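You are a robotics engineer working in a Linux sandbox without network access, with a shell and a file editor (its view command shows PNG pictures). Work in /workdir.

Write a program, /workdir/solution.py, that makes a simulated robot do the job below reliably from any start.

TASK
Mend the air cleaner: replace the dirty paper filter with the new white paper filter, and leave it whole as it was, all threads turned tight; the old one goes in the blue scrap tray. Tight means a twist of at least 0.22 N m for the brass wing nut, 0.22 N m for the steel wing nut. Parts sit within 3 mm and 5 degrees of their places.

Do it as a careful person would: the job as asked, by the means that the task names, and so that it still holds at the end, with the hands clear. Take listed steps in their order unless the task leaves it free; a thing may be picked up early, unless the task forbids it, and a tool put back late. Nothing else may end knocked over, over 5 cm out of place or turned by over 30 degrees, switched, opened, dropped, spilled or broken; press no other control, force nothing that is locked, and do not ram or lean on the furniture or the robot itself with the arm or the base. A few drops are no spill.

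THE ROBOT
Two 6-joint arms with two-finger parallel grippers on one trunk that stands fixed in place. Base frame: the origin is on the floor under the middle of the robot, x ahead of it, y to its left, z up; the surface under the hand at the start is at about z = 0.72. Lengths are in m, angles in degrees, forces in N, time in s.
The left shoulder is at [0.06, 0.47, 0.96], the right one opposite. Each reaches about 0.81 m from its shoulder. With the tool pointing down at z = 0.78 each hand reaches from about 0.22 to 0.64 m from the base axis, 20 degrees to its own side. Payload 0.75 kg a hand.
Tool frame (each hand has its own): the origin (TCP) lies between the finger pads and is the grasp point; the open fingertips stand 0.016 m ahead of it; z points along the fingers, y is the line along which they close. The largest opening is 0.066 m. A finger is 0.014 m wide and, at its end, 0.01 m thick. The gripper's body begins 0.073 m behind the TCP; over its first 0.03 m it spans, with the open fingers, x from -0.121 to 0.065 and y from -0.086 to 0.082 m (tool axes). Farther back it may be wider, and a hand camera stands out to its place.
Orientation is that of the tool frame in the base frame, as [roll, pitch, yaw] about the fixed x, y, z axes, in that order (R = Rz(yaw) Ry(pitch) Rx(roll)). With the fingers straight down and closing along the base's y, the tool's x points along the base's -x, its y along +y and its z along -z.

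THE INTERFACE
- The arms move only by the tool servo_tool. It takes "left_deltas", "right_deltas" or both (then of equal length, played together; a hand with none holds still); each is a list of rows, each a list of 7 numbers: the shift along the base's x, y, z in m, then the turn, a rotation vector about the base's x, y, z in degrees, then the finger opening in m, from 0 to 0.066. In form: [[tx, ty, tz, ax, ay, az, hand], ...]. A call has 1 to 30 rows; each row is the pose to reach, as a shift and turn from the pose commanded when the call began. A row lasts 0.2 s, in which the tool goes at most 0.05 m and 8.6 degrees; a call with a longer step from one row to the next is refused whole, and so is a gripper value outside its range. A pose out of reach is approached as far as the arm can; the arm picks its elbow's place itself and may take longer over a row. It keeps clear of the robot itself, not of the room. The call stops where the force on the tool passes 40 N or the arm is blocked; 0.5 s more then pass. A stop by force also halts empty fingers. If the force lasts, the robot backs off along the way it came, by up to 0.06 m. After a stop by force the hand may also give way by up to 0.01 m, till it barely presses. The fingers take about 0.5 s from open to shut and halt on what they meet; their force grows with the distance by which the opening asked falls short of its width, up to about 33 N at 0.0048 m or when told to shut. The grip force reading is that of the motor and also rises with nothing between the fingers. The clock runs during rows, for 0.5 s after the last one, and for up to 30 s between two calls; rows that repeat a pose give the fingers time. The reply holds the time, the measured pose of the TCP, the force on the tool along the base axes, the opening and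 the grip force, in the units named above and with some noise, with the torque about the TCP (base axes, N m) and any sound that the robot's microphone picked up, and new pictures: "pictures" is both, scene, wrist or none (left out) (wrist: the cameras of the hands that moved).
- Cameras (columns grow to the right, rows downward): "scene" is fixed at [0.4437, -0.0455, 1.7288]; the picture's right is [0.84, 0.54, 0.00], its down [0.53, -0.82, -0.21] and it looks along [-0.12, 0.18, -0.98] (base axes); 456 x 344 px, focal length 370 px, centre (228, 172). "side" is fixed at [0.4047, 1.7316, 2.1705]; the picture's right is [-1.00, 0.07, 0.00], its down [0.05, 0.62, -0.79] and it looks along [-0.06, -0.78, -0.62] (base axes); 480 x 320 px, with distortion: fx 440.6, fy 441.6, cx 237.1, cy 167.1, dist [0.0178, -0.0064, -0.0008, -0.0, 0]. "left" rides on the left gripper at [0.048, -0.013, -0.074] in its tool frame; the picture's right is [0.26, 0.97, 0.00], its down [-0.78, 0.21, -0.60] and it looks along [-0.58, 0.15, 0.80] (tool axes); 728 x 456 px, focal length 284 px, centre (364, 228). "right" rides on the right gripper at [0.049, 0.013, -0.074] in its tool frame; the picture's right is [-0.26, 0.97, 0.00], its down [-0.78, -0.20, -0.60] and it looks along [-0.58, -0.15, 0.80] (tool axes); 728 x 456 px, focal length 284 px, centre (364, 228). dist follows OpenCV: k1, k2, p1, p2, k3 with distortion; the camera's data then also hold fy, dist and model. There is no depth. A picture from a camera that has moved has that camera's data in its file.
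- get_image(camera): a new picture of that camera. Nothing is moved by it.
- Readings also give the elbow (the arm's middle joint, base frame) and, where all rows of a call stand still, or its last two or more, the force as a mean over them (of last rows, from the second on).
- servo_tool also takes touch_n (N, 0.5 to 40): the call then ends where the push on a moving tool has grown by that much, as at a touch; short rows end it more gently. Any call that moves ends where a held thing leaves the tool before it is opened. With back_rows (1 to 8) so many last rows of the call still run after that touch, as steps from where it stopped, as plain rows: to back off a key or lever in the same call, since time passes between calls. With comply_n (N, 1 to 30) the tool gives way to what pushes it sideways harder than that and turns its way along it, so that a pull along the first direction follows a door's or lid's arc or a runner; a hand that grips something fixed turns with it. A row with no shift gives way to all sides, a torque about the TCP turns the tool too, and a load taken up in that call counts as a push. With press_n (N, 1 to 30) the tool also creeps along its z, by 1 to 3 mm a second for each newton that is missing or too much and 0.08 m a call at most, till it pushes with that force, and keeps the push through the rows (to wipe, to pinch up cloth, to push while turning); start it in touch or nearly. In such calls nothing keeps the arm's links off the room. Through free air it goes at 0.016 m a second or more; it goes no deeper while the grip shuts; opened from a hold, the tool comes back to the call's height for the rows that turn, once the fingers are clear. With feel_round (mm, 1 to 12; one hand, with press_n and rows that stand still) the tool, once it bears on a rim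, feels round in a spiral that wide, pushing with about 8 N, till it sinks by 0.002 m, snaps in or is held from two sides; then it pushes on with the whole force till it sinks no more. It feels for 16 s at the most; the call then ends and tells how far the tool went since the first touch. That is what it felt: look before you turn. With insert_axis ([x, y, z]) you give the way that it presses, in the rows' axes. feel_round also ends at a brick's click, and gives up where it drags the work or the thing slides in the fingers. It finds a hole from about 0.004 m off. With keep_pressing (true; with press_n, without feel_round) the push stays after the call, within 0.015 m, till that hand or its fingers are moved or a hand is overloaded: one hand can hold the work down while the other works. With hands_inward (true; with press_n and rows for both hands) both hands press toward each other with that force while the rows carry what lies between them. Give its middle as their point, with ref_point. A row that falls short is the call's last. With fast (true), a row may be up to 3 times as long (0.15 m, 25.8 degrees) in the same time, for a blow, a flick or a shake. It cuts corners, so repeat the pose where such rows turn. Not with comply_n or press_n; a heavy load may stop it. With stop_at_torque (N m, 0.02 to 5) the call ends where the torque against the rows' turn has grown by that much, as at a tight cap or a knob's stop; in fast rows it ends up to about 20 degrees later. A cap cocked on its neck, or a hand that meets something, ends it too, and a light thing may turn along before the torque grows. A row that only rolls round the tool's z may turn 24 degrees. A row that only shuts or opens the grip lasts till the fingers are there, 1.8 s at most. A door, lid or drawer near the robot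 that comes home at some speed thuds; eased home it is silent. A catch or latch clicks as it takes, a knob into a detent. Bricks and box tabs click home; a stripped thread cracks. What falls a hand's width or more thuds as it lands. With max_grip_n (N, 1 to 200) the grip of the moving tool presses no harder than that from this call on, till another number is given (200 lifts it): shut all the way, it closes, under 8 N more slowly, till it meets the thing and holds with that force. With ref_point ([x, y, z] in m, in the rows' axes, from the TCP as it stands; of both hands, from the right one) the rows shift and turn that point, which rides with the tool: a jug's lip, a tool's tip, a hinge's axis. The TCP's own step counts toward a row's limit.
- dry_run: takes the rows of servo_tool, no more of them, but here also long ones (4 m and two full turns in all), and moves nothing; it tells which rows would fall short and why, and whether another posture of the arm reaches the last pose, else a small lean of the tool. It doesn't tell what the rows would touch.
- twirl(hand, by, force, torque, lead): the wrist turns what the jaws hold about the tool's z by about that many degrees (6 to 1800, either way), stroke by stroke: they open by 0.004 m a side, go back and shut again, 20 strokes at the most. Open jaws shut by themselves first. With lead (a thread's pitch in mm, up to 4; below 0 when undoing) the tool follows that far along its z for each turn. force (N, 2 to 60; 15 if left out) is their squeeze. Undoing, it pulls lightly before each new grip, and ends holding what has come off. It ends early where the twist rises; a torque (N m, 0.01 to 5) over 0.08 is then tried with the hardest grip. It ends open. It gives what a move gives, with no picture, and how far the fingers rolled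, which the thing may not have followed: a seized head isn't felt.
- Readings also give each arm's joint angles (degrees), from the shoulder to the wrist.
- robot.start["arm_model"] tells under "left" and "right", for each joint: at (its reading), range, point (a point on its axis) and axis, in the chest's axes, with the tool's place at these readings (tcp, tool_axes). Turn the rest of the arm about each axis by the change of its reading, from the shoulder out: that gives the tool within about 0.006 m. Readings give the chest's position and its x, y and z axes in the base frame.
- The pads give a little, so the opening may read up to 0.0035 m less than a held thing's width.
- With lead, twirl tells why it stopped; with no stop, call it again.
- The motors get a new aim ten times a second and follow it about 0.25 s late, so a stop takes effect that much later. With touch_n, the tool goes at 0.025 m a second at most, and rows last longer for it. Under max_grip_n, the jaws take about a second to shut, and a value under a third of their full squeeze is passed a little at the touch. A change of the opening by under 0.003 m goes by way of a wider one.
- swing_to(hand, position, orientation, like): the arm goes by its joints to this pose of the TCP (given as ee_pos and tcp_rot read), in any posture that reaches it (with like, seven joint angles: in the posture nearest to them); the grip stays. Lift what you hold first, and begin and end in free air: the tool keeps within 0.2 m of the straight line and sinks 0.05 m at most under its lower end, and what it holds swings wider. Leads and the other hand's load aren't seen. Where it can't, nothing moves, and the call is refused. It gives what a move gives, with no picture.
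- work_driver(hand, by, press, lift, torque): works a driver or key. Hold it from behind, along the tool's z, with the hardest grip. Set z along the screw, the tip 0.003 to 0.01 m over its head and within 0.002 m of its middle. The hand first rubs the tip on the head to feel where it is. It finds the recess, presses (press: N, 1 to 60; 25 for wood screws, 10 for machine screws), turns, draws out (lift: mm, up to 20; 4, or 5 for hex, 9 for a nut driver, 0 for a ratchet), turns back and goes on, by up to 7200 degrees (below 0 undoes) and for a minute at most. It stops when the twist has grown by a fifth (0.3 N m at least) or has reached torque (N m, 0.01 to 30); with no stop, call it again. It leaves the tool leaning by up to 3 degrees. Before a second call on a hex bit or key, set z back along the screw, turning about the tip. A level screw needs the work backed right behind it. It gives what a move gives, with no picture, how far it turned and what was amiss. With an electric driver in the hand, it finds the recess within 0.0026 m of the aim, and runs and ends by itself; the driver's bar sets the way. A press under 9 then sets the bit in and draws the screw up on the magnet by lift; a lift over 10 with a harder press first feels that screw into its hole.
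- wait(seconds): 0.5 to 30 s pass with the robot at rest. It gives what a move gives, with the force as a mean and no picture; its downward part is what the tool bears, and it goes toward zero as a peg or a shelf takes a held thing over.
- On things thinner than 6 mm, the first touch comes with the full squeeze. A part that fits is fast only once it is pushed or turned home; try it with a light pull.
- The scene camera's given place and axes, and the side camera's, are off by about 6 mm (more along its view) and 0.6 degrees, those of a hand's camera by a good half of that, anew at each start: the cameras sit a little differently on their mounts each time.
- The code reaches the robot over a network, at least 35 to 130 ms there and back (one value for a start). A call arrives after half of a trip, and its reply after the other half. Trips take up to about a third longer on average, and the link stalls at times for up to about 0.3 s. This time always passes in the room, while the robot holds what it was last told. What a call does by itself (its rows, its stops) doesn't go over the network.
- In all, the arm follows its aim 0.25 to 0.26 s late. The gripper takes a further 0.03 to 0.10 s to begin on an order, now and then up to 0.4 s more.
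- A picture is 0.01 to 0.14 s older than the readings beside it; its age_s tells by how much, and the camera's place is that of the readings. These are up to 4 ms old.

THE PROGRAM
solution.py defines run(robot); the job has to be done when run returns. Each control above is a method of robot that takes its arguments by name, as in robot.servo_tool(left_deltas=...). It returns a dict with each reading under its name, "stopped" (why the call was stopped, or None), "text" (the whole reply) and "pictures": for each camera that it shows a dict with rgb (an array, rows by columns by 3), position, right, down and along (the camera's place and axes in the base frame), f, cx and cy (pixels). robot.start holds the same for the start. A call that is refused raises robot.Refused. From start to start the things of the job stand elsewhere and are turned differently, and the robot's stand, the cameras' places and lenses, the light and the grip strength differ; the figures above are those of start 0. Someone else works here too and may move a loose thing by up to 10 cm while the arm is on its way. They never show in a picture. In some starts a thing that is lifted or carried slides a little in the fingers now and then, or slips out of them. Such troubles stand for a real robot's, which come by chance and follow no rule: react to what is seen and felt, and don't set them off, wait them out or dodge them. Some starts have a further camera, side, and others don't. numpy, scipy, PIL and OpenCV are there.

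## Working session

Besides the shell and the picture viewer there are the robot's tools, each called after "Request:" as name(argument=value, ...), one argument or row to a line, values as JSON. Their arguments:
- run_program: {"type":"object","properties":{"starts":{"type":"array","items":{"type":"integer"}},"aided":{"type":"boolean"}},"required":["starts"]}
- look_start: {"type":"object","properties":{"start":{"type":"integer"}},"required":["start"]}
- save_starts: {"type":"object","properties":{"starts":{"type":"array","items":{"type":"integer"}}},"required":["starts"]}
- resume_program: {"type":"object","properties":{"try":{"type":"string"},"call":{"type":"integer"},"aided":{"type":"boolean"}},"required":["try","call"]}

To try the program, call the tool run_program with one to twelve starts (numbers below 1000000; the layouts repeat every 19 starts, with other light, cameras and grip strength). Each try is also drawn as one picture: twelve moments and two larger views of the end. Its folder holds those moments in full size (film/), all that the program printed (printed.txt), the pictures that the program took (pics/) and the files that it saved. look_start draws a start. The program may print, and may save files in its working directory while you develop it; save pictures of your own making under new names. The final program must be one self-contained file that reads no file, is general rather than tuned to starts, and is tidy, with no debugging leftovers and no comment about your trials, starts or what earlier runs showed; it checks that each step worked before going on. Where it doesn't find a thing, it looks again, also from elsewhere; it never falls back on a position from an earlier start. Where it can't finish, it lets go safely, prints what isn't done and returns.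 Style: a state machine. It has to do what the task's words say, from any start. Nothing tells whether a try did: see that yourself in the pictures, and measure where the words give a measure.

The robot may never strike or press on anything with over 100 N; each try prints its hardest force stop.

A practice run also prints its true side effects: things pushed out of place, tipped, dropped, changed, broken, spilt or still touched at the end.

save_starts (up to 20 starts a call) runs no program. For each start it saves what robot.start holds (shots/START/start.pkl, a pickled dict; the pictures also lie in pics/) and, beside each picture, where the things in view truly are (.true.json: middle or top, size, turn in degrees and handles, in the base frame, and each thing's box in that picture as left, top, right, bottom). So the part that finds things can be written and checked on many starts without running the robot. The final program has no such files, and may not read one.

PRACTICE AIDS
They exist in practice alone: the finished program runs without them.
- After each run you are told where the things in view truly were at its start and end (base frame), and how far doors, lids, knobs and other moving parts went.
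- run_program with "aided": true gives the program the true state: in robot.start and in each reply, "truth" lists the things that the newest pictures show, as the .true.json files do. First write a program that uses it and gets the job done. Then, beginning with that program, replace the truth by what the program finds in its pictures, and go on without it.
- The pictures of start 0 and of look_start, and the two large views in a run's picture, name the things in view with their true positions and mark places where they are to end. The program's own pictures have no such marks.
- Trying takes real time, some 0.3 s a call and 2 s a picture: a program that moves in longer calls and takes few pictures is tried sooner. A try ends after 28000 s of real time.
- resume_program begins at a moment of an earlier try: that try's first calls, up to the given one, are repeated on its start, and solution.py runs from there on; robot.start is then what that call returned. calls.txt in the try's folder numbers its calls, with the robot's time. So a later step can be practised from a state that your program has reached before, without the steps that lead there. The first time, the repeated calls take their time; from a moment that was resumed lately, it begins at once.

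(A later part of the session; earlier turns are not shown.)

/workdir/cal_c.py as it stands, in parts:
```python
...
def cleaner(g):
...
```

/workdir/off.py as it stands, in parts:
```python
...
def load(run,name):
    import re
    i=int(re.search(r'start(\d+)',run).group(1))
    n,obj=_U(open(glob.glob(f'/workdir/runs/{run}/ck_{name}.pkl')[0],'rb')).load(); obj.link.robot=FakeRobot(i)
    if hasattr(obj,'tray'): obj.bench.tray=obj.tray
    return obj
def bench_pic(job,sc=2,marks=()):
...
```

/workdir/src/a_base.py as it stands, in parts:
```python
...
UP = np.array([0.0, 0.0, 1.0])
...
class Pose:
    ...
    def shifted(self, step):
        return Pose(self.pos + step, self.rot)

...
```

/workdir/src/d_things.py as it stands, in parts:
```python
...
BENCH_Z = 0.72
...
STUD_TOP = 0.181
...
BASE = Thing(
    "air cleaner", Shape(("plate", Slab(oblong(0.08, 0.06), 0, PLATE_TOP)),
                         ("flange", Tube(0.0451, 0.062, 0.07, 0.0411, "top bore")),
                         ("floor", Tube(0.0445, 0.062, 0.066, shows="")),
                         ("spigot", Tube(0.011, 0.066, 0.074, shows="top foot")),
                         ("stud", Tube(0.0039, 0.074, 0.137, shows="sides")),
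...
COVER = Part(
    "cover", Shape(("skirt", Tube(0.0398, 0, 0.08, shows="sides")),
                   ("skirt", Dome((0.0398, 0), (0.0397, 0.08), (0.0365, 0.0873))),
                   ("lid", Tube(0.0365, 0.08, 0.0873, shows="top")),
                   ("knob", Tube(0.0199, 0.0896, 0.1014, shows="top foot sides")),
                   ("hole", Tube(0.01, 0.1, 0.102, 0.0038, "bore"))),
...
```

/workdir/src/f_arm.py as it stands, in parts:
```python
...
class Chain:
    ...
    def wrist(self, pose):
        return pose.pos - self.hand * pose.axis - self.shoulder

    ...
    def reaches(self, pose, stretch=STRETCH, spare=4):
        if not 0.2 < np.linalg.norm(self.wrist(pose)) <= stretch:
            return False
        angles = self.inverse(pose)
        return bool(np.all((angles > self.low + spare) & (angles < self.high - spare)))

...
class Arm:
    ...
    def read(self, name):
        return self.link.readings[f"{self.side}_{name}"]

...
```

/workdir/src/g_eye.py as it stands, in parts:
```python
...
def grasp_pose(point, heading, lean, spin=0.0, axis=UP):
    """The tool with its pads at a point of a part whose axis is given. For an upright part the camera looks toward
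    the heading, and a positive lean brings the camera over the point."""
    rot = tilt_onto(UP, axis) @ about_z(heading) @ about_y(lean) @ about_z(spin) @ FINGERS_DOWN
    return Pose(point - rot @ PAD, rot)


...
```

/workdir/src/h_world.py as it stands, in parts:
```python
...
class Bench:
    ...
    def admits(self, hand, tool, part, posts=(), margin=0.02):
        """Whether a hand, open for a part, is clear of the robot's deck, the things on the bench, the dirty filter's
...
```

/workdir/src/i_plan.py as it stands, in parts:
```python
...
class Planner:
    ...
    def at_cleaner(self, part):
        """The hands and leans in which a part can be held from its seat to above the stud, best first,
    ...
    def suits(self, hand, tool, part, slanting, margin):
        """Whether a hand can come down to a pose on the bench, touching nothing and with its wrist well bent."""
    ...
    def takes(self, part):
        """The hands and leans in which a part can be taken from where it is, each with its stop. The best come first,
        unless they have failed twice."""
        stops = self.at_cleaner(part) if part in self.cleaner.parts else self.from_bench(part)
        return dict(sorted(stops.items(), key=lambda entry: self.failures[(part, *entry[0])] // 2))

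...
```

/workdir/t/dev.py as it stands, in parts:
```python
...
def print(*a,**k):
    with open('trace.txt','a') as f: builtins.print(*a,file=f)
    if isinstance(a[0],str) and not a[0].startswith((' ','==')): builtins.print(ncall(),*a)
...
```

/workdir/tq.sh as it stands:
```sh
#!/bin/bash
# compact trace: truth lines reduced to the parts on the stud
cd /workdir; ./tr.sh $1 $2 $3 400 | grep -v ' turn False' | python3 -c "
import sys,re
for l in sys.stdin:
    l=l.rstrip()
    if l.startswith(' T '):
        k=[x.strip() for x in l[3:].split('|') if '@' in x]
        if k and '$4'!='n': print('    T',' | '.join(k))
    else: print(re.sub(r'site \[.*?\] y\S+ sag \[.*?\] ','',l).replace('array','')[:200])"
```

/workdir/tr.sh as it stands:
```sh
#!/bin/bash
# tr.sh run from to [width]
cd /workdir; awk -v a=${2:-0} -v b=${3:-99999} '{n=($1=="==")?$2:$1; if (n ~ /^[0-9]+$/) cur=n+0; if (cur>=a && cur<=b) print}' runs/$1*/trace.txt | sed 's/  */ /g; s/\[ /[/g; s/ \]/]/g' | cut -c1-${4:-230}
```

```bash
cd /workdir; cat > t/q71.py <<'E'
exec(open('/workdir/off.py').read())
import time
for ck in ('141_CHOOSE','659_CHOOSE'):
    job=load('047_start71',ck); P=job.planner
    pose=job.bench.standing[COVER]; print(ck,pose.pos, {(h.side,l):s.heading for (h,l),s in P.at_cleaner(COVER).items()})
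    hand=job.hands[1]
    for lean in (46,40,35,50,60):
      for hd in (-173,-158,-188):
        tool=grasp_pose(np.array([*pose.pos[:2],BENCH_Z])+UP*COVER.pad,hd,lean)
        near=[tool.shifted(UP*g) for g in (-0.01,0.06)]
        print(lean,hd,[round(float(np.linalg.norm(hand.chain.wrist(p))),3) for p in near],[hand.chain.reaches(p,0.592) for p in near],[job.bench.admits(hand,tool.shifted(UP*g),COVER,[(job.cleaner.pose.pos,BASE.radius,0,STUD_TOP)],m) for g in (0,0.04) for m in (0.02,0.008)], P.suits(hand,tool,COVER,False,0.008))
    print({(h.side,l):(round(s.heading),s.slanting) for (h,l),s in P.takes(COVER).items()})
    cv2.imwrite(f'tmp/{ck}.png',bench_pic(job,3))
cv2.imwrite('tmp/a.png',np.vstack([cv2.imread(f'tmp/{c}.png') for c in ('141_CHOOSE','659_CHOOSE')]))
E
python3 t/q71.py
```

```text
141_CHOOSE [ 0.7485 -0.2568  0.721 ] {('right', 20): 201.19533548188497, ('right', 46): 201.19533548188497, ('left', 46): 101.65630648491755}
46 -173 [0.574, 0.578] [True, True] [True, True, True, True] True
46 -158 [0.572, 0.575] [True, True] [True, True, True, True] False
46 -188 [0.589, 0.592] [True, False] [True, True, True, True] False
40 -173 [0.59, 0.595] [True, False] [True, True, True, True] False
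40 -158 [0.588, 0.593] [True, False] [False, True, False, True] False
40 -188 [0.603, 0.608] [False, False] [True, True, True, True] False
35 -173 [0.604, 0.61] [False, False] [True, True, True, True] False
35 -158 [0.602, 0.609] [False, False] [False, True, False, True] False
35 -188 [0.615, 0.622] [False, False] [True, True, True, True] False
50 -173 [0.565, 0.567] [True, True] [True, True, True, True] True
50 -158 [0.562, 0.565] [True, True] [True, True, True, True] False
50 -188 [0.581, 0.583] [True, True] [True, True, True, True] True
60 -173 [0.547, 0.545] [True, True] [True, True, True, True] False
60 -158 [0.544, 0.542] [True, True] [False, True, True, True] False
60 -188 [0.565, 0.564] [True, True] [True, True, True, True] True
{('right', 46): (187, False)}
659_CHOOSE [ 0.7485 -0.2568  0.721 ] {('right', 20): 202.5491401035064, ('right', 46): 202.5491401035064, ('left', 46): 101.9656187093482}
46 -173 [0.574, 0.578] [True, True] [False, False, False, False] False
46 -158 [0.572, 0.575] [True, True] [False, False, False, False] False
46 -188 [0.589, 0.592] [True, False] [False, False, False, False] False
40 -173 [0.59, 0.595] [True, False] [False, False, False, False] False
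40 -158 [0.588, 0.593] [True, False] [False, False, False, False] False
40 -188 [0.603, 0.608] [False, False] [False, False, False, False] False
35 -173 [0.604, 0.61] [False, False] [False, False, False, False] False
35 -158 [0.602, 0.609] [False, False] [False, False, False, False] False
35 -188 [0.615, 0.622] [False, False] [False, False, False, False] False
50 -173 [0.565, 0.567] [True, True] [False, False, False, False] False
50 -158 [0.562, 0.565] [True, True] [False, False, False, False] False
50 -188 [0.581, 0.583] [True, True] [False, False, False, False] False
60 -173 [0.547, 0.545] [True, True] [False, False, False, False] False
60 -158 [0.544, 0.542] [True, True] [False, False, False, False] False
60 -188 [0.565, 0.564] [True, True] [False, False, False, False] False
{}
```

View /workdir/tmp/a.png

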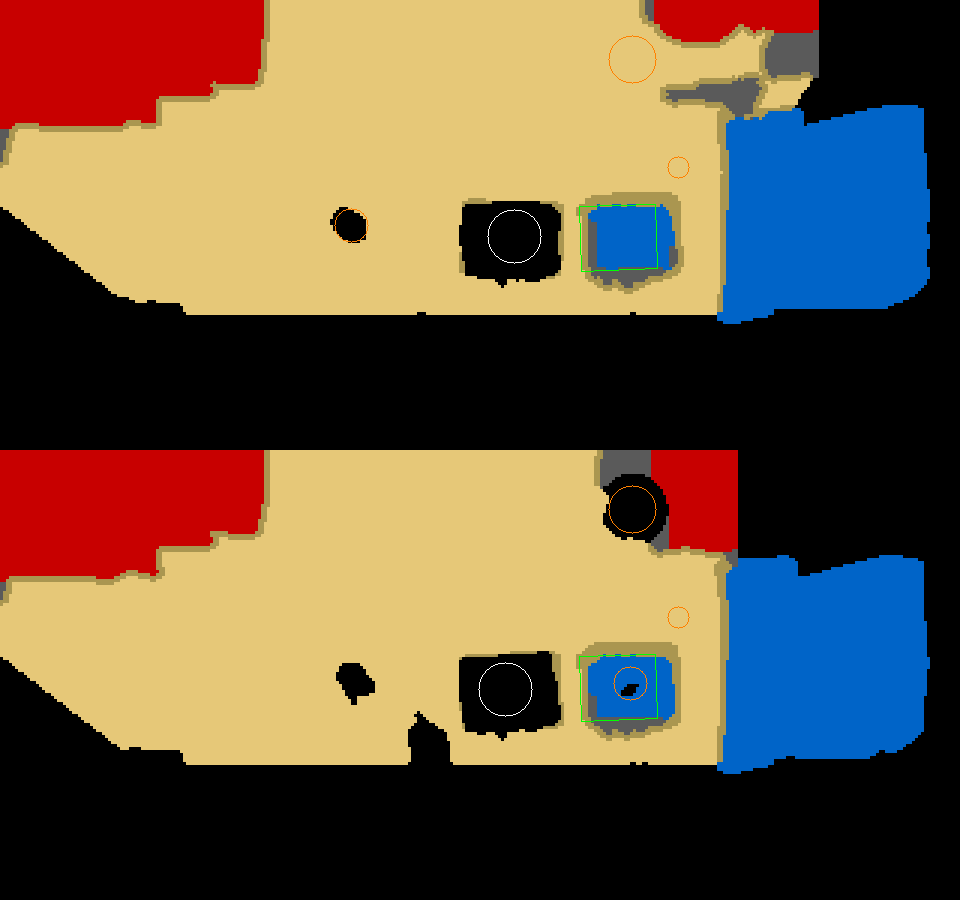

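```bash
cd /workdir; cat src/g_eye.py; cat t/seq.py
```

```text
PAD = np.array([0, 0, 0.008])  # where the finger pads bear, in the tool's frame


def grasp_pose(point, heading, lean, spin=0.0, axis=UP):
    """The tool with its pads at a point of a part whose axis is given. For an upright part the camera looks toward
    the heading, and a positive lean brings the camera over the point."""
    rot = tilt_onto(UP, axis) @ about_z(heading) @ about_y(lean) @ about_z(spin) @ FINGERS_DOWN
    return Pose(point - rot @ PAD, rot)


@cache
def hand_outline(opening, snug=False):
    """Points on the outside of a hand, in the tool's frame. Its body is a cross; unless the outline is to be snug,
    the corners are filled in."""
    fingers = [(x * side, (opening / 2 + out) * flank, z)
               for x, out, z in ((0.007, 0, 0.016), (0.007, 0.01, 0.016), (0.011, 0, -0.002), (0.015, 0.02, -0.02),
                                 (0.025, 0.004, -0.03), (0.025, 0.037, -0.032), (0.025, 0.06, -0.05))
               for side in (-1, 1) for flank in (-1, 1)]
    body = grid([-0.121, *np.linspace(-0.1, 0.04, 8), 0.065], np.linspace(-0.086, 0.086, 9), [-0.068])
    if snug:
        body = body[np.abs(body[:, :2]).min(1) < 0.045]
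    return np.vstack([fingers, body, *(circle(0.055, z, 12)[0] for z in (-0.11, -0.16, -0.21))])


class Hand(Arm):
    """An arm with its camera, whose place on the hand is measured from where the fingers show,
    and with the part that it holds."""

    def __init__(self, link, side):
        super().__init__(link, side)
        self.outward = 1 if side == "left" else -1
        self.mount = self.pose.inverse() @ View(link.robot.start["pictures"][side]).camera
        self.calibrated = self.levelled = self.resting = False
        self.part = self.hold = None

    def look(self):
        view = View(self.link.call("get_image", camera=self.side)["pictures"][self.side])
        view.camera = self.pose @ self.mount
        if not self.calibrated and self.part is None:
            fingers = find_fingers(view, self.pose, self.read("width"))
            if fingers is not None:
                self.mount, self.calibrated = fingers.inverse() @ view.camera, True
                view.camera = self.pose @ self.mount
        view.blind = finger_mask(view, self.pose, self.read("width"))
        return view

    def would_see(self, tool, shape, pose):
        """How many points of a shape's edges would show past the fingers and the held part, with the tool at a pose."""
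        view = View(self.link.robot.start["pictures"][self.side]).behind(self.part.shape, tool @ self.hold)
        view.camera = tool @ self.mount
        view.blind = finger_mask(view, tool, self.read("width"))
        return view.clear(view.project(trace(view, shape, pose)[0]), 15).sum()

    @property
    def held(self):
        return self.pose @ self.hold

    def grips(self, part):
        return -0.004 < self.read("width") - part.width < 0.005

    @property
    def has_part(self):
        """Whether the fingers still hold their part; a nut that has slid down is held by its wings."""
        part = self.part
        return part is not None and (self.grips(part) or not part.is_round and 0.0018 < self.read("width") < 0.0042)

    def carrying(self, point, rot, axis=UP):
        """The tool's pose, turned nearly as given, in which the held part's axis goes out from a point."""
        rot = tilt_onto(rot @ self.hold.axis, axis) @ rot
        return Pose(point - rot @ self.hold.pos, rot)

    def play(self, commands, hold=1):
        super().play(commands, hold)
        if self.part and self.opening == 0 and not self.has_part:
            raise Trouble(f"the {self.part.name} has slipped out of the fingers")

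    def hold_fits(self, view):
        """Fits of the held part: first as it was held, then as it may have slid and swung between the pads.
        A swing has to fit clearly better to count."""
        part, pivot = self.part, UP * self.part.pad
        for across, swing in [(0.004, 0)] + [(0.012, swing) for swing in (0, -5, 5, -11, 11, -19, 19)]:
            guess = self.held.turned(turn(self.pose.rot[:, 1] * np.radians(swing)), self.pose.at(PAD))
            if not part.is_round:
                near = sight_shifts(view, guess.at(pivot), across / 2, across / 2, 0.002)
                guess = best_yaw(view, part.shape, guess, near)
            for pose, support in locate(view, part.shape, guess, pivot, across, 3 if part.is_round else 1.5):
                yield pose, support - 0.1 * bool(swing)

    def see_hold(self, view):
        """Measures how the part lies in the fingers."""
        pose, support = best_of(self.hold_fits(view), 0.84)
        if not self.has_part or support < 0.45:
            raise Trouble(f"the {self.part.name} is not in the fingers as it should be")
        self.hold = self.pose.inverse() @ pose

    def raised(self, pose, height):
        return self.chain.eased(pose.shifted(UP * max(height - pose.pos[2], 0)))

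    def go(self, goal):
        """Goes to a pose by way of a height at which the hand and its load clear everything. Between two postures
        that differ much it hangs the hand straight down, which keeps the wrist from flipping."""
        droop = max(-(hand_outline(WIDE) @ pose.rot[2]).min() for pose in (self.pose, goal))
        height = BENCH_Z + STUD_TOP + 0.025 + max(np.linalg.norm(self.hold.pos) if self.part else 0.03, droop)
        self.resting = False
        if self.adrift:
            self.move(self.raised(self.pose, height), learn=False)
            self.swing(self.chain.forward(self.command))
        swing = angle_between(self.pose.axis, goal.axis)
        if np.linalg.norm((goal.pos - self.pose.pos)[:2]) < 0.025 and swing < 45:
            return self.move(goal)
        way = [self.pose] if self.pose.pos[2] < height - 0.005 else []
        if swing > 60:
            way.append(grasp_pose((self.pose.pos + goal.pos) / 2, self.chain.azimuth(goal.pos), 0))
        if goal.pos[2] < height - 0.005:
            way.append(goal)
        return self.move(*(self.raised(pose, height) for pose in way), goal)

    def rest(self):
        if not self.resting:
            if self.pose.pos[2] < 1.0:
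                self.move(self.raised(self.pose, 1.02))
            self.swing(Pose([0.28, 0.55 * self.outward, 1.05], FINGERS_DOWN))
            self.resting = True
# offline: whole plan sequence from each first CHOOSE checkpoint
exec(open('/workdir/off.py').read())
import time,re
def sim(j,verbose):
    out=[]
    for _ in range(20):
        try: s=j.choose()
        except Trouble as e: out.append('STUCK '+j.part.name); break
        if s is State.LEAVE: break
        p,part=j.plan,j.part
        j.cleaner.parts.pop(part,None); j.bench.standing.pop(part,None)
        if p.leave.spot is None: j.cleaner.parts[part]=Pose(UP*part.seat); j.finished.add(part); w='C'
        else:
            j.bench.standing[part]=Pose(p.leave.spot+np.r_[rng.normal(0,0.002,2),0],about_z(p.leave.heading)); w=f'{p.leave.spot[0]:.2f},{p.leave.spot[1]:.2f}'
            if part is OLD_FILTER and np.linalg.norm(p.leave.spot-j.bench.tray.pos)<0.025: j.finished.add(part); w='T'
        out.append(f"{part.name[:2]}:{p.hand.side[0]}{p.lean}{'S'*p.take.slanting}>{w}")
    return out
rng=np.random.default_rng(int(sys.argv[1])); seen=set()
for d in sorted(sum((glob.glob(f'/workdir/runs/{r}*') for r in sys.argv[2:]),[]),reverse=True):
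    run=os.path.basename(d); lay=int(run.split('start')[1])%19
    if lay in seen and len(sys.argv)>3: continue
    seen.add(lay)
    f=sorted(glob.glob(d+'/ck_*CHOOSE.pkl'),key=lambda s:int(s.split('ck_')[1].split('_')[0]))[0]
    j=load(run,f.split('ck_')[1][:-4]); j.bench.reckon_heights(j.cleaner.pose); j.surveyed=True; j.failed=State.SURVEY; j.bench.room = cv2.distanceTransform(np.pad(j.bench.bare, 1).astype(np.uint8), cv2.DIST_L2, 5)[1:-1, 1:-1] * 0.005
    if int(sys.argv[1]): j.cleaner.pose=j.cleaner.pose.shifted(rng.normal(0,0.004,3))
    t=time.time(); o=sim(j,0); print(lay,run[4:],f'{time.time()-t:.0f}s',len(o),' '.join(o),flush=True)
```

```bash
cd /workdir; cat t/cover.py; cat ed.py; cat t/seat.py; ls runs | awk -F_ '{print $1}' | uniq -c | tail -12
```

```text
exec(open('/workdir/off.py').read())
import re,os,time,random
rng=random.Random(int(sys.argv[2])); kind=sys.argv[1]
cks=[]
for d in sorted(glob.glob('/workdir/runs/039*')+glob.glob('/workdir/runs/040*')):
    run=os.path.basename(d); fs=sorted(glob.glob(d+'/ck_*_CHOOSE.pkl'),key=lambda f:int(f.split('ck_')[1].split('_')[0]))
    if len(fs)>8 and '70' not in run: cks.append((run,os.path.basename(fs[{'c':1,'s':2,'f':5,'n':4,'m':1}[kind]])[3:-4]))
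part={'c':COVER,'s':SLEEVE,'f':NEW_FILTER,'n':BRASS_NUT,'m':STEEL_NUT}[kind]; res=Counter(); t00=time.time()
while time.time()-t00<float(sys.argv[3]):
    run,ck=rng.choice(cks); j=load(run,ck); c=j.cleaner.pose; j.detours=Counter()
    j.cleaner.parts={p:Pose(UP*p.seat) for p in FITTING_ORDER[:FITTING_ORDER.index(part)]}; j.finished={OLD_FILTER}|set(FITTING_ORDER[:FITTING_ORDER.index(part)]); j.part=part; j.bench.standing.pop(part,None)
    if kind in 'nm':
        a=rng.uniform(0,360); r=rng.uniform(0.05,0.065); p=c.pos+r*about_z(a)[:,0]; 
        if np.any(np.abs(c.inverse().at(p)[:2])>[0.075,0.055]): continue
        pose=Pose([*p[:2],BENCH_Z+PLATE_TOP],about_z(rng.uniform(0,360)))
    else:
        j.bench.reckon_heights(c); sp=j.bench.spots(part,c,np.zeros((0,3)))
        st=next((s for po in j.planner.at_cleaner(part) if (s:=j.planner.at_bench(*po,part,sp))),None)
        if not st: continue
        p=st.spot+[rng.gauss(0,.06),rng.gauss(0,.06),0]; a=bearing(p-c.pos); r=np.linalg.norm(p-c.pos)
        i,k=np.round((p[:2]-[Bench.XS[0],Bench.YS[0]])/0.005).astype(int)
        if i<0 or j.bench.room[i,k]<part.radius+0.012 or any(np.linalg.norm(P.pos[:2]-p[:2])<o.radius+0.06 for o,P in j.bench.standing.items() if o not in j.finished): continue
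        rot=about_z(rng.uniform(0,360))@about_y(96 if kind=='f' else 90); pose=Pose(np.array([*p[:2],BENCH_Z+(0.026 if kind=='f' else part.radius)])-rot@part.middle,rot)
    for o in j.finished-{OLD_FILTER}: j.bench.standing.pop(o,None)
    j.bench.standing[part]=pose; j.bench.reckon_heights(c); j.surveyed=True; t=time.time(); o=''
    for _ in range(5):
        try: j.choose(); P=j.plan
        except Trouble: o+=f' NONE takes {len(j.planner.takes(part))}'; res['none']+=1; break
        o+=f" {P.hand.side[0]}{P.lean}{'S'*P.take.slanting}>{'C' if P.leave.spot is None else 'lie' if P.leave.axis[2]<0.9 else 'up'}"
        if P.leave.spot is None: res['ok']+=1; break
        j.bench.standing[part]=Pose(P.leave.spot-UP*0.003*(P.leave.axis[2]<0.9),tilt_onto(UP,P.leave.axis)).shifted([rng.gauss(0,.004),rng.gauss(0,.004),0]).turned(about_z(rng.gauss(0,5)),P.leave.spot)
    else: res['loop']+=1
    print(run[9:],c.pos[:2].round(2),'at',p[:2].round(2),f'a {a:.0f} r {r:.3f} ax',round(bearing(pose.axis) if kind not in 'nm' else pose.yaw),o,f'{time.time()-t:.0f}s',flush=True)
print(res)
def sub(f,a,b,n=1):
    s=open(f).read(); assert s.count(a)>=1,(f,a); open(f,'w').write(s.replace(a,b) if n==0 else s.replace(a,b,n))
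def between(f,a,b,new):
    s=open(f).read(); i=s.index(a); k=s.index(b,i) if b else len(s); open(f,'w').write(s[:i]+new+s[k:])
A,B,C,D,F,G,H,I,J=['src/'+n+'.py' for n in 'a_base b_view c_fingers d_things f_arm g_eye h_world i_plan j_job'.split()]
import glob,re,sys
name=sys.argv[1]; short={'cover':'cover','new filter':'white','foam sleeve':'foam'}[name]
for d in sorted(glob.glob('runs/0[34]*_start*')):
    if int(d[5:8])<39: continue
    try: T=open(d+'/trace.txt').read()
    except: continue
    for m in re.finditer(r'== (\d+) PUT_ON %s.*?\n(.*?)(== \d+ CHECK.*?\n(.*?))?== \d+ (CHOOSE|RECOVER)'%name,T,re.S):
        dips=re.findall(r'dip F \[\S+ \S+ (\S+)\] h (\S+) at \[\s*(\S+)\s+(\S+)',m[2]); sl=re.findall(r'slide (\w+) .*? (\S+)\] h (\S+)',m[2])
        ck=m[4] or ''
        b=re.search(r'bears %s (.*)'%name,ck); t=re.search(short+r'@[^|]*',ck); i=re.search(r'inspect (\w+).*\]\s+([\d. ]+)',ck)
        print(d[5:],m[1],'dips',' '.join(f'{h}({f})' for f,h,x,y in dips if float(h)<(85 if short!='foam' else 100)),'end',sl and sl[-1][2],'|',re.sub(r'\s+',' ',b[1])[:60] if b else '','|',t and t[0])
      1 035
      1 036
      1 037
      2 038
      8 039
      8 040
      1 041
      8 043
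      1 044
      1 045
      1 046
     10 047
```

```bash
cd /workdir; cat src/d_things.py
```

```text
# ---------------------------------------------------------------- the things of the job

BENCH_Z = 0.72
PLATE_TOP = 0.0124
STUD_TOP = 0.181
NECK = 0.03  # the cleaner's radius between its plate and its flange


def glaring(r, g, b):
    return (r > 250) & (g > 240) & (b > 235)


def wooden(r, g, b):
    warm = (r > 0.99 * g) & (r < 1.35 * g) & (r > 1.04 * b) & (g > 0.98 * b) & (g < 1.65 * b)
    return warm & (r > 110) | glaring(r, g, b)


def grey(r, g, b):
    return np.maximum(r, b) < 1.35 * np.minimum(g, np.minimum(r, b)) + 8


def dark(r, g, b):
    return grey(r, g, b) & ((g < 150) | ~wooden(r, g, b))


def blue(r, g, b):
    return (b > 1.25 * r + 8) & (b > 1.1 * g)


def orange(r, g, b):
    return ((r > 1.5 * g) | (r > 250) & (g < 220)) & (r > 1.55 * b) & (r > 120)


def rusty(r, g, b):
    return (r > 1.18 * g) & (g < 1.3 * b) & (r < 2 * g)


def yellow(r, g, b):
    return (g > 1.4 * b) & (r < 1.5 * g)


@dataclass(eq=False)
class Thing:
    """What a thing looks like. Its origin is the middle of its underside."""
    name: str
    shape: Shape
    radius: float
    height: float
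    rings: list  # the solids that look the same however it is turned
    paints: list  # (radius, height, colour, least share) of circles of known colour on or round it
    is_round: bool = True

    @property
    def middle(self):
        return UP * self.height / 2

    def painted(self, view, pose, shifts, count=None):
        """For each shift of the pose, whether the (first so many) colours are right, and by how much."""
        shares = np.array([view.share(pose.at(circle(radius, z, 16)[0]), shifts, colour) - least
                           for radius, z, colour, least in self.paints[:count]])
        return shares.min(0) >= 0, shares.mean(0)


@dataclass
class Gate:
    """A height of a part over the bench at which an opening in it has to be aimed with care."""
    height: float
    mouth: float  # how high that opening is on the part
    play: float  # how far off the middle it may be
    beyond: float = -0.008  # how far the part is sent on from there
    through: float = -0.003  # how far it has to get


@dataclass(eq=False)
class Part(Thing):
    """A loose part of the cleaner."""
    seat: float = 0.0  # the height over the bench at which it belongs
    gates: tuple = ()  # on its way down
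    pad: float = 0.0  # the height on the part at which the finger pads take it
    width: float = 0.0
    opening: float = 0.066
    squeeze: float = 200.0
    pitch: float = 0.0
    travel: float = 0.0  # the length of thread between resting on the stud and tight


def oblong(x, y):
    return np.array([[1, 1], [-1, 1], [-1, -1], [1, -1]]) * [x, y]


def wing_nut(radius, height, bore):
    wing = Slab([(0.0074, 0.0026), (0.0148, 0.0052), (0.0187, 0.0121), (0.0167, 0.0174), (0.0094, 0.0168),
                 (0.0055, 0.009)], -0.0018, 0.0018)
    upright = turn([np.pi / 2, 0, 0])
    return Shape(("boss", Tube(radius, 0, height, bore)), ("wings", wing, Pose(rot=upright)),
                 ("wings", wing, Pose(rot=about_z(180) @ upright)))


def paper_filter(name, colour):
    shape = Shape(("sole", Tube(0.029, 0, 0.004, shows="top foot")),
                  ("pleats", Tube(0.0213, 0.004, 0.058, shows="sides")),
                  ("cap", Tube(0.0227, 0.058, 0.06, 0.0046, "top bore")))
    return Part(name, shape, 0.029, 0.06, ["cap"], [(0.014, 0.06, colour, 0.6)],
                seat=0.066, gates=(Gate(0.124, 0.057, 0.0024), Gate(0.08, 0.057, 0.0008, -0.0055, -0.0022)),
                pad=0.054, width=0.0445, squeeze=16)


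BASE = Thing(
    "air cleaner", Shape(("plate", Slab(oblong(0.08, 0.06), 0, PLATE_TOP)),
                         ("flange", Tube(0.0451, 0.062, 0.07, 0.0411, "top bore")),
                         ("floor", Tube(0.0445, 0.062, 0.066, shows="")),
                         ("spigot", Tube(0.011, 0.066, 0.074, shows="top foot")),
                         ("stud", Tube(0.0039, 0.074, 0.137, shows="sides")),
                         ("stud", Tube(0.0029, 0.137, 0.1798, shows="sides")),
                         ("tip", Tube(0.0019, 0.1798, STUD_TOP, shows="top"))),
    0.046, STUD_TOP, ["flange", "tip"], [(0.043, 0.07, grey, 0.5), (0.115, 0, wooden, 0.3)], is_round=False)
TRAY = Thing(
    "scrap tray", Shape(("walls", Slab(oblong(0.064, 0.054), 0, 0.03))),
    0.075, 0.03, [], [(0.045, 0.02, blue, 0.75), (0.095, 0, wooden, 0.4)], is_round=False)
COVER = Part(
    "cover", Shape(("skirt", Tube(0.0398, 0, 0.08, shows="sides")),
                   ("skirt", Dome((0.0398, 0), (0.0397, 0.08), (0.0365, 0.0873))),
                   ("lid", Tube(0.0365, 0.08, 0.0873, shows="top")),
                   ("knob", Tube(0.0199, 0.0896, 0.1014, shows="top foot sides")),
                   ("hole", Tube(0.01, 0.1, 0.102, 0.0038, "bore"))),
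    0.04, 0.102, ["lid", "knob"], [(0.029, 0.088, dark, 0.7)],
    seat=0.066, gates=(Gate(0.096, 0.085, 0.0018), Gate(0.07, 0, 0.0013, -0.006, -0.001)), pad=0.1, width=0.0394)
SLEEVE = Part(
    "foam sleeve", Shape(("foam", Tube(0.0289, 0, 0.044, 0.0236, "top foot sides bore depth"))),
    0.029, 0.044, ["foam"], [(0.0263, 0.044, yellow, 0.6)],
    seat=0.07, gates=(Gate(0.126, 0, 0.0009), Gate(0.07, 0, 0.0015, -0.002, 0.003)), pad=0.036, width=0.057, squeeze=14)
SLEEVE_EXIT = Gate(0.08, SLEEVE.height, 0.0009, 0.008, 0.003)  # where its top meets the filter's cap on the way up
STEEL_NUT = Part(
    "steel wing nut", wing_nut(0.0071, 0.0086, 0.0033), 0.019, 0.018, ["boss"],
    [(0.0052, 0.0086, grey, 0.4), (0.026, 0, wooden, 0.2)], is_round=False,
    seat=0.168, gates=(Gate(STUD_TOP, 0, 0.0013),), pad=0.0115, width=0.013, opening=0.046,
    pitch=0.001, travel=0.007)
BRASS_NUT = Part(
    "brass wing nut", wing_nut(0.0079, 0.0092, 0.0043), 0.019, 0.018, ["boss"],
    [(0.0061, 0.0092, yellow, 0.4), (0.026, 0, wooden, 0.2)], is_round=False,
    seat=0.126, gates=(Gate(STUD_TOP, 0, 0.0022),), pad=0.0115, width=0.0147, opening=0.046,
    pitch=0.00125, travel=0.0078)
OLD_FILTER = paper_filter("dirty filter", rusty)
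NEW_FILTER = paper_filter("new filter", orange)


def best_yaw(view, shape, pose, shifts, parts=None, step=10):
    """The pose, shifted and turned about its own axis, in which a shape lies best on the picture's edges."""
    tries = []
    for yaw in np.arange(-90, 90, step):
        turned = pose @ Pose(rot=about_z(yaw))
        ranked, scores = best_shifts(view, shape, turned, shifts, parts)
        tries.append((scores[0], turned.shifted(ranked[0])))
    return max(tries, key=lambda entry: entry[0])[1]


def standing_fits(view, thing, guess, reach, sink=0.006):
    """Fits, the likeliest first, of a thing that stands within reach of a guess, its height known to within
    `sink`. In a wide search the colour round it has to be right too."""
    top, colours = UP * thing.height, None if reach > 0.1 else 1
    step = 1.5 * np.linalg.norm(guess.at(top) - view.camera.pos) / view.focal[0]
    shifts = grid(span(reach, step), span(reach, step), [0]) @ guess.rot.T
    shifts = shifts[view.clear(view.project(guess.at(top) + shifts))]
    if len(shifts) == 0:
        return
    right, scores = thing.painted(view, guess, shifts, colours)
    shifts, scores = shifts[right], 0.3 * scores[right]
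    if thing.rings and len(shifts):
        points, along = thing.shape.edges(UP, thing.rings)
        points, along = guess.at(points), along @ guess.rot.T
        scores += in_batches(lambda batch: agreement(view, points + batch[:, None], along, 1.5), shifts, 500)
    for _ in range(6):
        if len(shifts) == 0:
            return
        pose = guess.shifted(shifts[np.argmax(scores)])
        others = np.linalg.norm(shifts - shifts[np.argmax(scores)], axis=1) > 0.6 * thing.radius
        shifts, scores = shifts[others], scores[others]
        near = sight_shifts(view, pose.at(top), (2 if thing.rings else 5) * step, 2 * sink, max(sink, 0.003))
        if thing.is_round:
            pose = pose.shifted(best_shifts(view, thing.shape, pose, near)[0][0])
        else:
            pose = best_yaw(view, thing.shape, pose, near)
        pose, support = fit(view, thing.shape, pose, top, (0.01, 0.01, sink), (1.2, 1.2, 8), reaches=(3, 3, 2, 2))
        yield pose, support * thing.painted(view, pose, NO_SHIFT, colours)[0][0]


def tippings(pose, pivot, tilts):
    """The pose, tipped about a pivot toward all sides by each of some angles."""
    return [pose @ Pose().turned(about_z(yaw) @ about_y(tilt), pivot) for tilt in tilts
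            for yaw in np.linspace(0, 360, int(33 * np.sin(np.radians(tilt))) + 1, endpoint=False)]


def tilted_fits(view, part, guesses, shifts):
    """Fits, the likeliest first, of a round part from some poses that are each tried with all the shifts."""
    radius, z, colour, _ = part.paints[0]
    body = part.shape.pieces[0][1]
    skin = np.vstack([circle(radius, z, 12)[0], circle(body.radius, (body.low + body.high) / 2, 24)[0]])
    starts = []
    for guess in guesses:
        showing = guess.at(skin[~part.shape.hides(skin, guess.inverse().at(view.camera.pos))])
        coloured = shifts[view.shows(showing + shifts[:, None], colour).mean(1) > 0.55]
        if len(coloured):
            ranked, scores = best_shifts(view, part.shape, guess, coloured)
            starts.append((scores[0], guess.shifted(ranked[0])))
    for _, start in sorted(starts, key=lambda entry: -entry[0])[:8]:
        yield fit(view, part.shape, start, part.middle, 0.008, (6, 6, 0), (5, 4, 3, 2, 2))


def loose_fits(view, part, point, reach):
    """Fits of a part that stands, leans or lies within reach of a point on the bench."""
    foot = Pose([*point[:2], BENCH_Z])
    yield from standing_fits(view, part, foot.shifted(UP * PLATE_TOP / 2), reach, 0.008)
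    if part.is_round:
        rims = np.vstack([part.shape.edges(UP)[0], circle(part.radius, 0)[0]])
        guesses = [guess.shifted(UP * (BENCH_Z - guess.at(rims)[:, 2].min()))
                   for guess in tippings(foot, part.middle, (15, 30, 45, 60, 76, 93))]
        yield from tilted_fits(view, part, guesses, grid(span(reach, 0.003), span(reach, 0.003), [0]))


def fits_near(view, part, known):
    """Fits of a loose part close to its known pose."""
    if not known.tilted:
        return standing_fits(view, part, Pose(known.pos), 0.025)
    near = sight_shifts(view, known.at(part.middle), 0.02, 0.012)
    return tilted_fits(view, part, tippings(known, part.middle, (0, 8)), near)


def find_tray(view, guess, reach):
    """Where the tray is within reach of a guess, told from where its blue ends; None if it isn't there."""
    shifts, rim = grid(span(reach, 0.002), span(reach, 0.002), [0]), TRAY.shape.edges(UP)[0]
    inside, outside = (view.share(guess.at(rim * [size, size, 1]), shifts, blue) for size in (0.92, 1.12))
    scores = inside - outside
    return guess.shifted(shifts[scores > scores.max() - 0.03].mean(0)) if scores.max() > 0.8 else None


def locate(view, shape, guess, pivot, across, tilt, parts=None, rings=None):
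    """Fits of a shape that is at most `across` m and `tilt` degrees from a guess, the likeliest first. Given rings
    round the pivot, it finds those first and then swings the rest into place."""
    near = sight_shifts(view, guess.at(pivot), across, min(across, 0.03), max(0.002, across / 6))
    for pose in likely_poses(view, shape, guess, near, across / 3, rings or parts):
        if rings:
            pose, _ = fit(view, shape, pose, pivot, 0.01, 0.01, (4, 3), rings)
            pose = best_turn(view, shape, pose, pivot, tilt, parts)
        yield fit(view, shape, pose, pivot, across / 2, (tilt / 2, tilt / 2, 1.5), (4, 3, 2, 2), parts, prior=guess)
```

```bash
cd /workdir; python3 t/seat.py cover | cut -c1-260; ./tq.sh 047_start160 0 9999 | awk '/PUT_ON cover/{p=1} p{print} /CHOOSE cover/{if(p) exit}' | cut -c1-220
```

```text
039_start57 812 dips 84.9(-0.1) end 65.8 | True [ 0.4 -0. 0.5] 0.91 c0.89 | cover@[ 1 -1] z66 t0 
039_start58 596 dips  end 65.9 | True [ 0.1 -0.2 0.5] 0.74 c0.89 | cover@[ 1 -1] z66 t0 
039_start63 591 dips  end 70.0 | True [ 1. -0.1 2.8] 0.94 c0.89 | cover@[1 0] z68 t2 
039_start63 669 dips  end 65.9 | True [-0.8 -0.1 -0.3] 0.89 c0.91 | cover@[0 1] z66 t0 
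039_start66 558 dips  end 92.4 |  | None
039_start66 602 dips  end 68.0 | True [ 1. 0.3 -0.5] 0.83 c0.91 | cover@[ 1 -1] z66 t0 
039_start71 763 dips  end 67.0 | True [0. 0.5 0.6] 0.92 c0.92 | cover@[0 1] z66 t0 
039_start72 635 dips  end 67.9 | True [-0.2 0. -0.2] 0.91 c0.89 | cover@[1 0] z66 t0 
039_start74 659 dips  end 66.5 | True [-0.5 -0.5 0.7] 0.92 c0.92 | cover@[0 1] z66 t0 
040_start79 548 dips 65.5(5.1) end 65.3 | True [0.1 0.1 0.7] 0.93 c0.9 | cover@[ 0 -1] z66 t0 
040_start83 605 dips 65.3(2.0) end 65.1 | True [-0.7 0.3 0.4] 0.88 c0.89 | cover@[1 0] z66 t0 
040_start84 537 dips 69.7(7.9) 66.0(2.8) end 66.0 | True [-0.1 0.1 0.8] 0.93 c0.89 | cover@[ 0 -1] z66 t0 
040_start87 581 dips 67.9(5.7) end 67.1 | True [-3.8 -2.3 2.5] 0.65 c0.9 | cover@[0 2] z66 t3 
040_start87 692 dips  end 91.0 |  | None
040_start87 815 dips  end 115.1 |  | None
040_start87 847 dips  end 113.8 |  | None
040_start87 927 dips 65.8(5.8) end 65.3 | True [-0.5 -0.6 0.3] 0.83 c0.91 | cover@[-1  1] z66 t0 
040_start89 729 dips 69.0(4.6) end 68.7 | True [ 0.3 -0.9 -0.3] 0.92 c0.94 | cover@[ 0 -1] z66 t0 
040_start90 564 dips 70.2(5.3) 64.8(4.1) end 64.3 | True [ 1. -1.2 4.3] c0.8 | cover@[0 1] z67 t3 
040_start90 666 dips 69.4(4.3) 67.1(3.5) end 65.8 | True [0.3 0.3 0.4] 0.89 c0.89 | cover@[0 0] z66 t0 
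040_start92 626 dips 65.3(7.4) end 65.5 | True [-0.1 0. 0.7] 0.91 c0.88 | cover@[ 0 -1] z66 t0 
040_start94 610 dips 66.8(6.5) end 66.1 | True [-0. 0.1 0.7] 0.95 c0.92 | cover@[1 0] z66 t0 
043_start139 532 dips 66.0(3.0) end 65.5 | True [ 1. -0.7 0.4] 0.92 c0.91 | cover@[0 0] z66 t0 
043_start142 572 dips 65.0(4.4) end 64.8 | True [-0. 0.2 0.5] 0.89 c0.9 | cover@[ 1 -1] z66 t0 
043_start146 593 dips 64.8(3.0) end 64.4 | True [0. 0.6 0.2] 0.88 c0.89 | cover@[ 0 -1] z66 t0 
043_start147 707 dips 66.4(1.8) end 65.8 | True [ 0.1 -0.5 0.1] 0.93 c0.91 | cover@[0 0] z66 t0 
043_start150 589 dips 65.9(0.6) end 65.7 | True [0.3 0.3 0.6] 0.93 c0.89 | cover@[1 0] z66 t0 
043_start39 537 dips 65.5(8.0) end 65.0 | True [ 0.7 -1.1 0.1] 0.94 c0.92 | cover@[-1 -1] z66 t0 
043_start72 556 dips 64.7(6.2) end 65.1 | True [-0.3 0. 0.4] 0.87 c0.89 | cover@[0 0] z66 t0 
043_start87 581 dips 65.4(6.9) end 65.1 | True [0. 0. 0.8] 0.92 c0.9 | cover@[ 1 -1] z66 t0 
047_start147 801 dips 65.7(3.8) end 65.1 | True [-0.2 -0.3 0.9] 0.96 c0.91 | cover@[1 1] z66 t0 
047_start152 615 dips 65.9(2.2) end 64.3 | True [ 0.4 -0.2 0.5] 0.92 c0.9 | cover@[ 1 -1] z66 t0 
047_start153 594 dips 65.2(6.1) end 64.6 | True [ 0.3 -1.1 0.4] 0.94 c0.9 | cover@[-1  0] z66 t0 
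047_start157 740 dips 63.9(0.0) end 63.0 | True [ 0.4 -0.6 0.5] 0.88 c0.88 | cover@[ 0 -1] z66 t0 
047_start160 571 dips 68.0(8.9) end 67.2 | True [-1.4 -0.7 1.5] 0.66 c0.9 | cover@[0 1] z67 t2 
047_start165 642 dips 64.2(2.8) end 63.7 | True [-0.6 0.5 1.2] 0.88 c0.83 | cover@[1 0] z66 t0 
047_start166 646 dips 66.9(5.9) end 66.9 | True [-0.8 -0.1 0.4] 0.91 c0.89 | cover@[0 1] z66 t0 
047_start53 642 dips 64.3(2.6) end 63.4 | True [ 0.4 -0.1 -0.1] 0.88 c0.89 | cover@[ 1 -1] z66 t0 
047_start58 599 dips 65.7(7.6) end 64.9 | True [-1.1 -0.8 0.3] 0.91 c0.88 | cover@[-1  1] z66 t0 
== 571 PUT_ON cover sim 1004 real 1738
 573 inspect ok new f[0.8 0.2 65.6] brass[-0.2 -0.3 127.3] foam [0.2 1.2 69.7] HELD [-42.5 -96.7 209.3] tilt [0. -0.2] hold [-33.2 -0.9 100.9] H0.97/1 0.97 0.98 0.98 n0.96 b0.86 f0.94
    T brass@[0 0] z126 t0 y-4.0 | foam@[1 0] z70 t0 | white@[0 -1] z66 t0
 575 inspect None new f[0.8 0.2 65.6] brass[-0.2 -0.3 127.3] foam [0.2 1.2 69.7] HELD [-2.8 -2.3 204.3] tilt [0.2 0.5] hold [-33.2 -0.6 101.1] H0.97/1 0.0 0.0 0.0 0.0 0.0 0.0 0.0 0.0 0.0
    T cover@[0 3] z204 t0 | white@[0 -1] z66 t0
 581 slide True off [0.3 -0.7 -0.3] F [0.2, -0.8, 3.9] h 154.7
 582 inspect ok new f[0.8 0.2 65.6] brass[-0.2 -0.3 127.3] foam [0.2 1.2 69.7] HELD [-0. 1.4 154.8] tilt [0.3 -0.1] hold [-33.2 -0.6 101.1] H0.97/1 0.0 1.0 1.0 1.0 n0.0! b0.0! f0.0!
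    T cover@[1 0] z154 t0 | foam@[1 0] z70 t0 | white@[0 -1] z66 t0
 587 slide True off [-0.3 0. -2.] F [0.4, -0.6, 4.3] h 123.0
 588 inspect ok new f[0.8 0.2 65.6] brass[-0.2 -0.3 127.3] foam [0.2 1.2 69.7] HELD [0.2 -1.1 123.] tilt [0.1 0.] hold [-33.2 -0.7 101.2] H0.97/1 1.0 1.0 1.0 n0.0! b0.0! f0.0!
    T cover@[-1 0] z123 t0 | foam@[1 0] z70 t0 | white@[0 -1] z66 t0
 591 slide True off [0.5 -0.5 -1.] F [0.3, -0.9, 4.1] h 103.0
 592 inspect ok new f[0.8 0.2 65.6] brass[-0.2 -0.3 127.3] foam [0.2 1.2 69.7] HELD [0.7 -0.2 102.9] tilt [-0. 0.1] hold [-33.2 -0.6 101.2] H0.94/1 1.0 1.0 1.0 n0.0! b0.0! f0.0!
    T cover@[0 0] z103 t0 | white@[0 -1] z66 t0
 594 inspect ok new f[0.8 0.2 65.6] brass[-0.2 -0.3 127.3] foam [0.2 1.2 69.7] HELD [1.6 0.6 98.5] tilt [-0. 0.1] hold [-33.2 -0.6 101.2] H0.96/1 1.0 1.0 1.0 n0.0! b0.0! f0.0!
    T cover@[1 -1] z98 t0 | white@[0 -1] z66 t0
 596 trim 2 rounds left [0.3 0.3 0.1]
 597 dip F [-0.7, 0.9, 3.1] h 88.8 at [-0.6 -0.5 173.7]
 599 slide True off [-0.8 0.2 -0.1] F [0.9, 0.3, 4.3] h 77.9
 600 inspect ok new f[0.8 0.2 65.6] brass[-0.2 -0.3 127.3] foam [0.2 1.2 69.7] HELD [0.7 -1. 77.4] tilt [-0.3 -0.1] hold [-33.2 -0.4 101.2] H0.97/1 1.0 1.0 1.0 n0.0! b0.0! f0.0!
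    T cover@[-1 0] z78 t0 | white@[0 -1] z66 t0
 602 inspect ok new f[0.8 0.2 65.6] brass[-0.2 -0.3 127.3] foam [0.2 1.2 69.7] HELD [-0.2 -1.2 72.9] tilt [-0.1 -0.1] hold [-33.1 -0.5 101.2] H0.92/1 1.0 1.0 1.0 n0.0! b0.0! f0.0!
    T cover@[-1 1] z74 t0 | white@[0 -1] z66 t0
 608 trim 6 rounds left [0.3 0.4 0.1]
 609 dip F [1.8, 1.3, 8.9] h 68.0 at [-1.3 -0.7 68.]
 610 slide False off [-0. -0.9 8.1] F [1.9, -0.9, 11.3] h 67.2
 612 grip (0.066,) w 0.0661 f 0.1
== 613 CHECK cover sim 1056 real 1848
 616 inspect ok cover[-0.5 -0.1 66.4] 0.81 0.64 0.6 c0.89
    T cover@[0 1] z67 t2 | white@[0 -1] z66 t0
 616 bears cover True [-1.4 -0.7 1.5] 0.66 c0.9
== 616 CHOOSE cover sim 1062 real 1868
```

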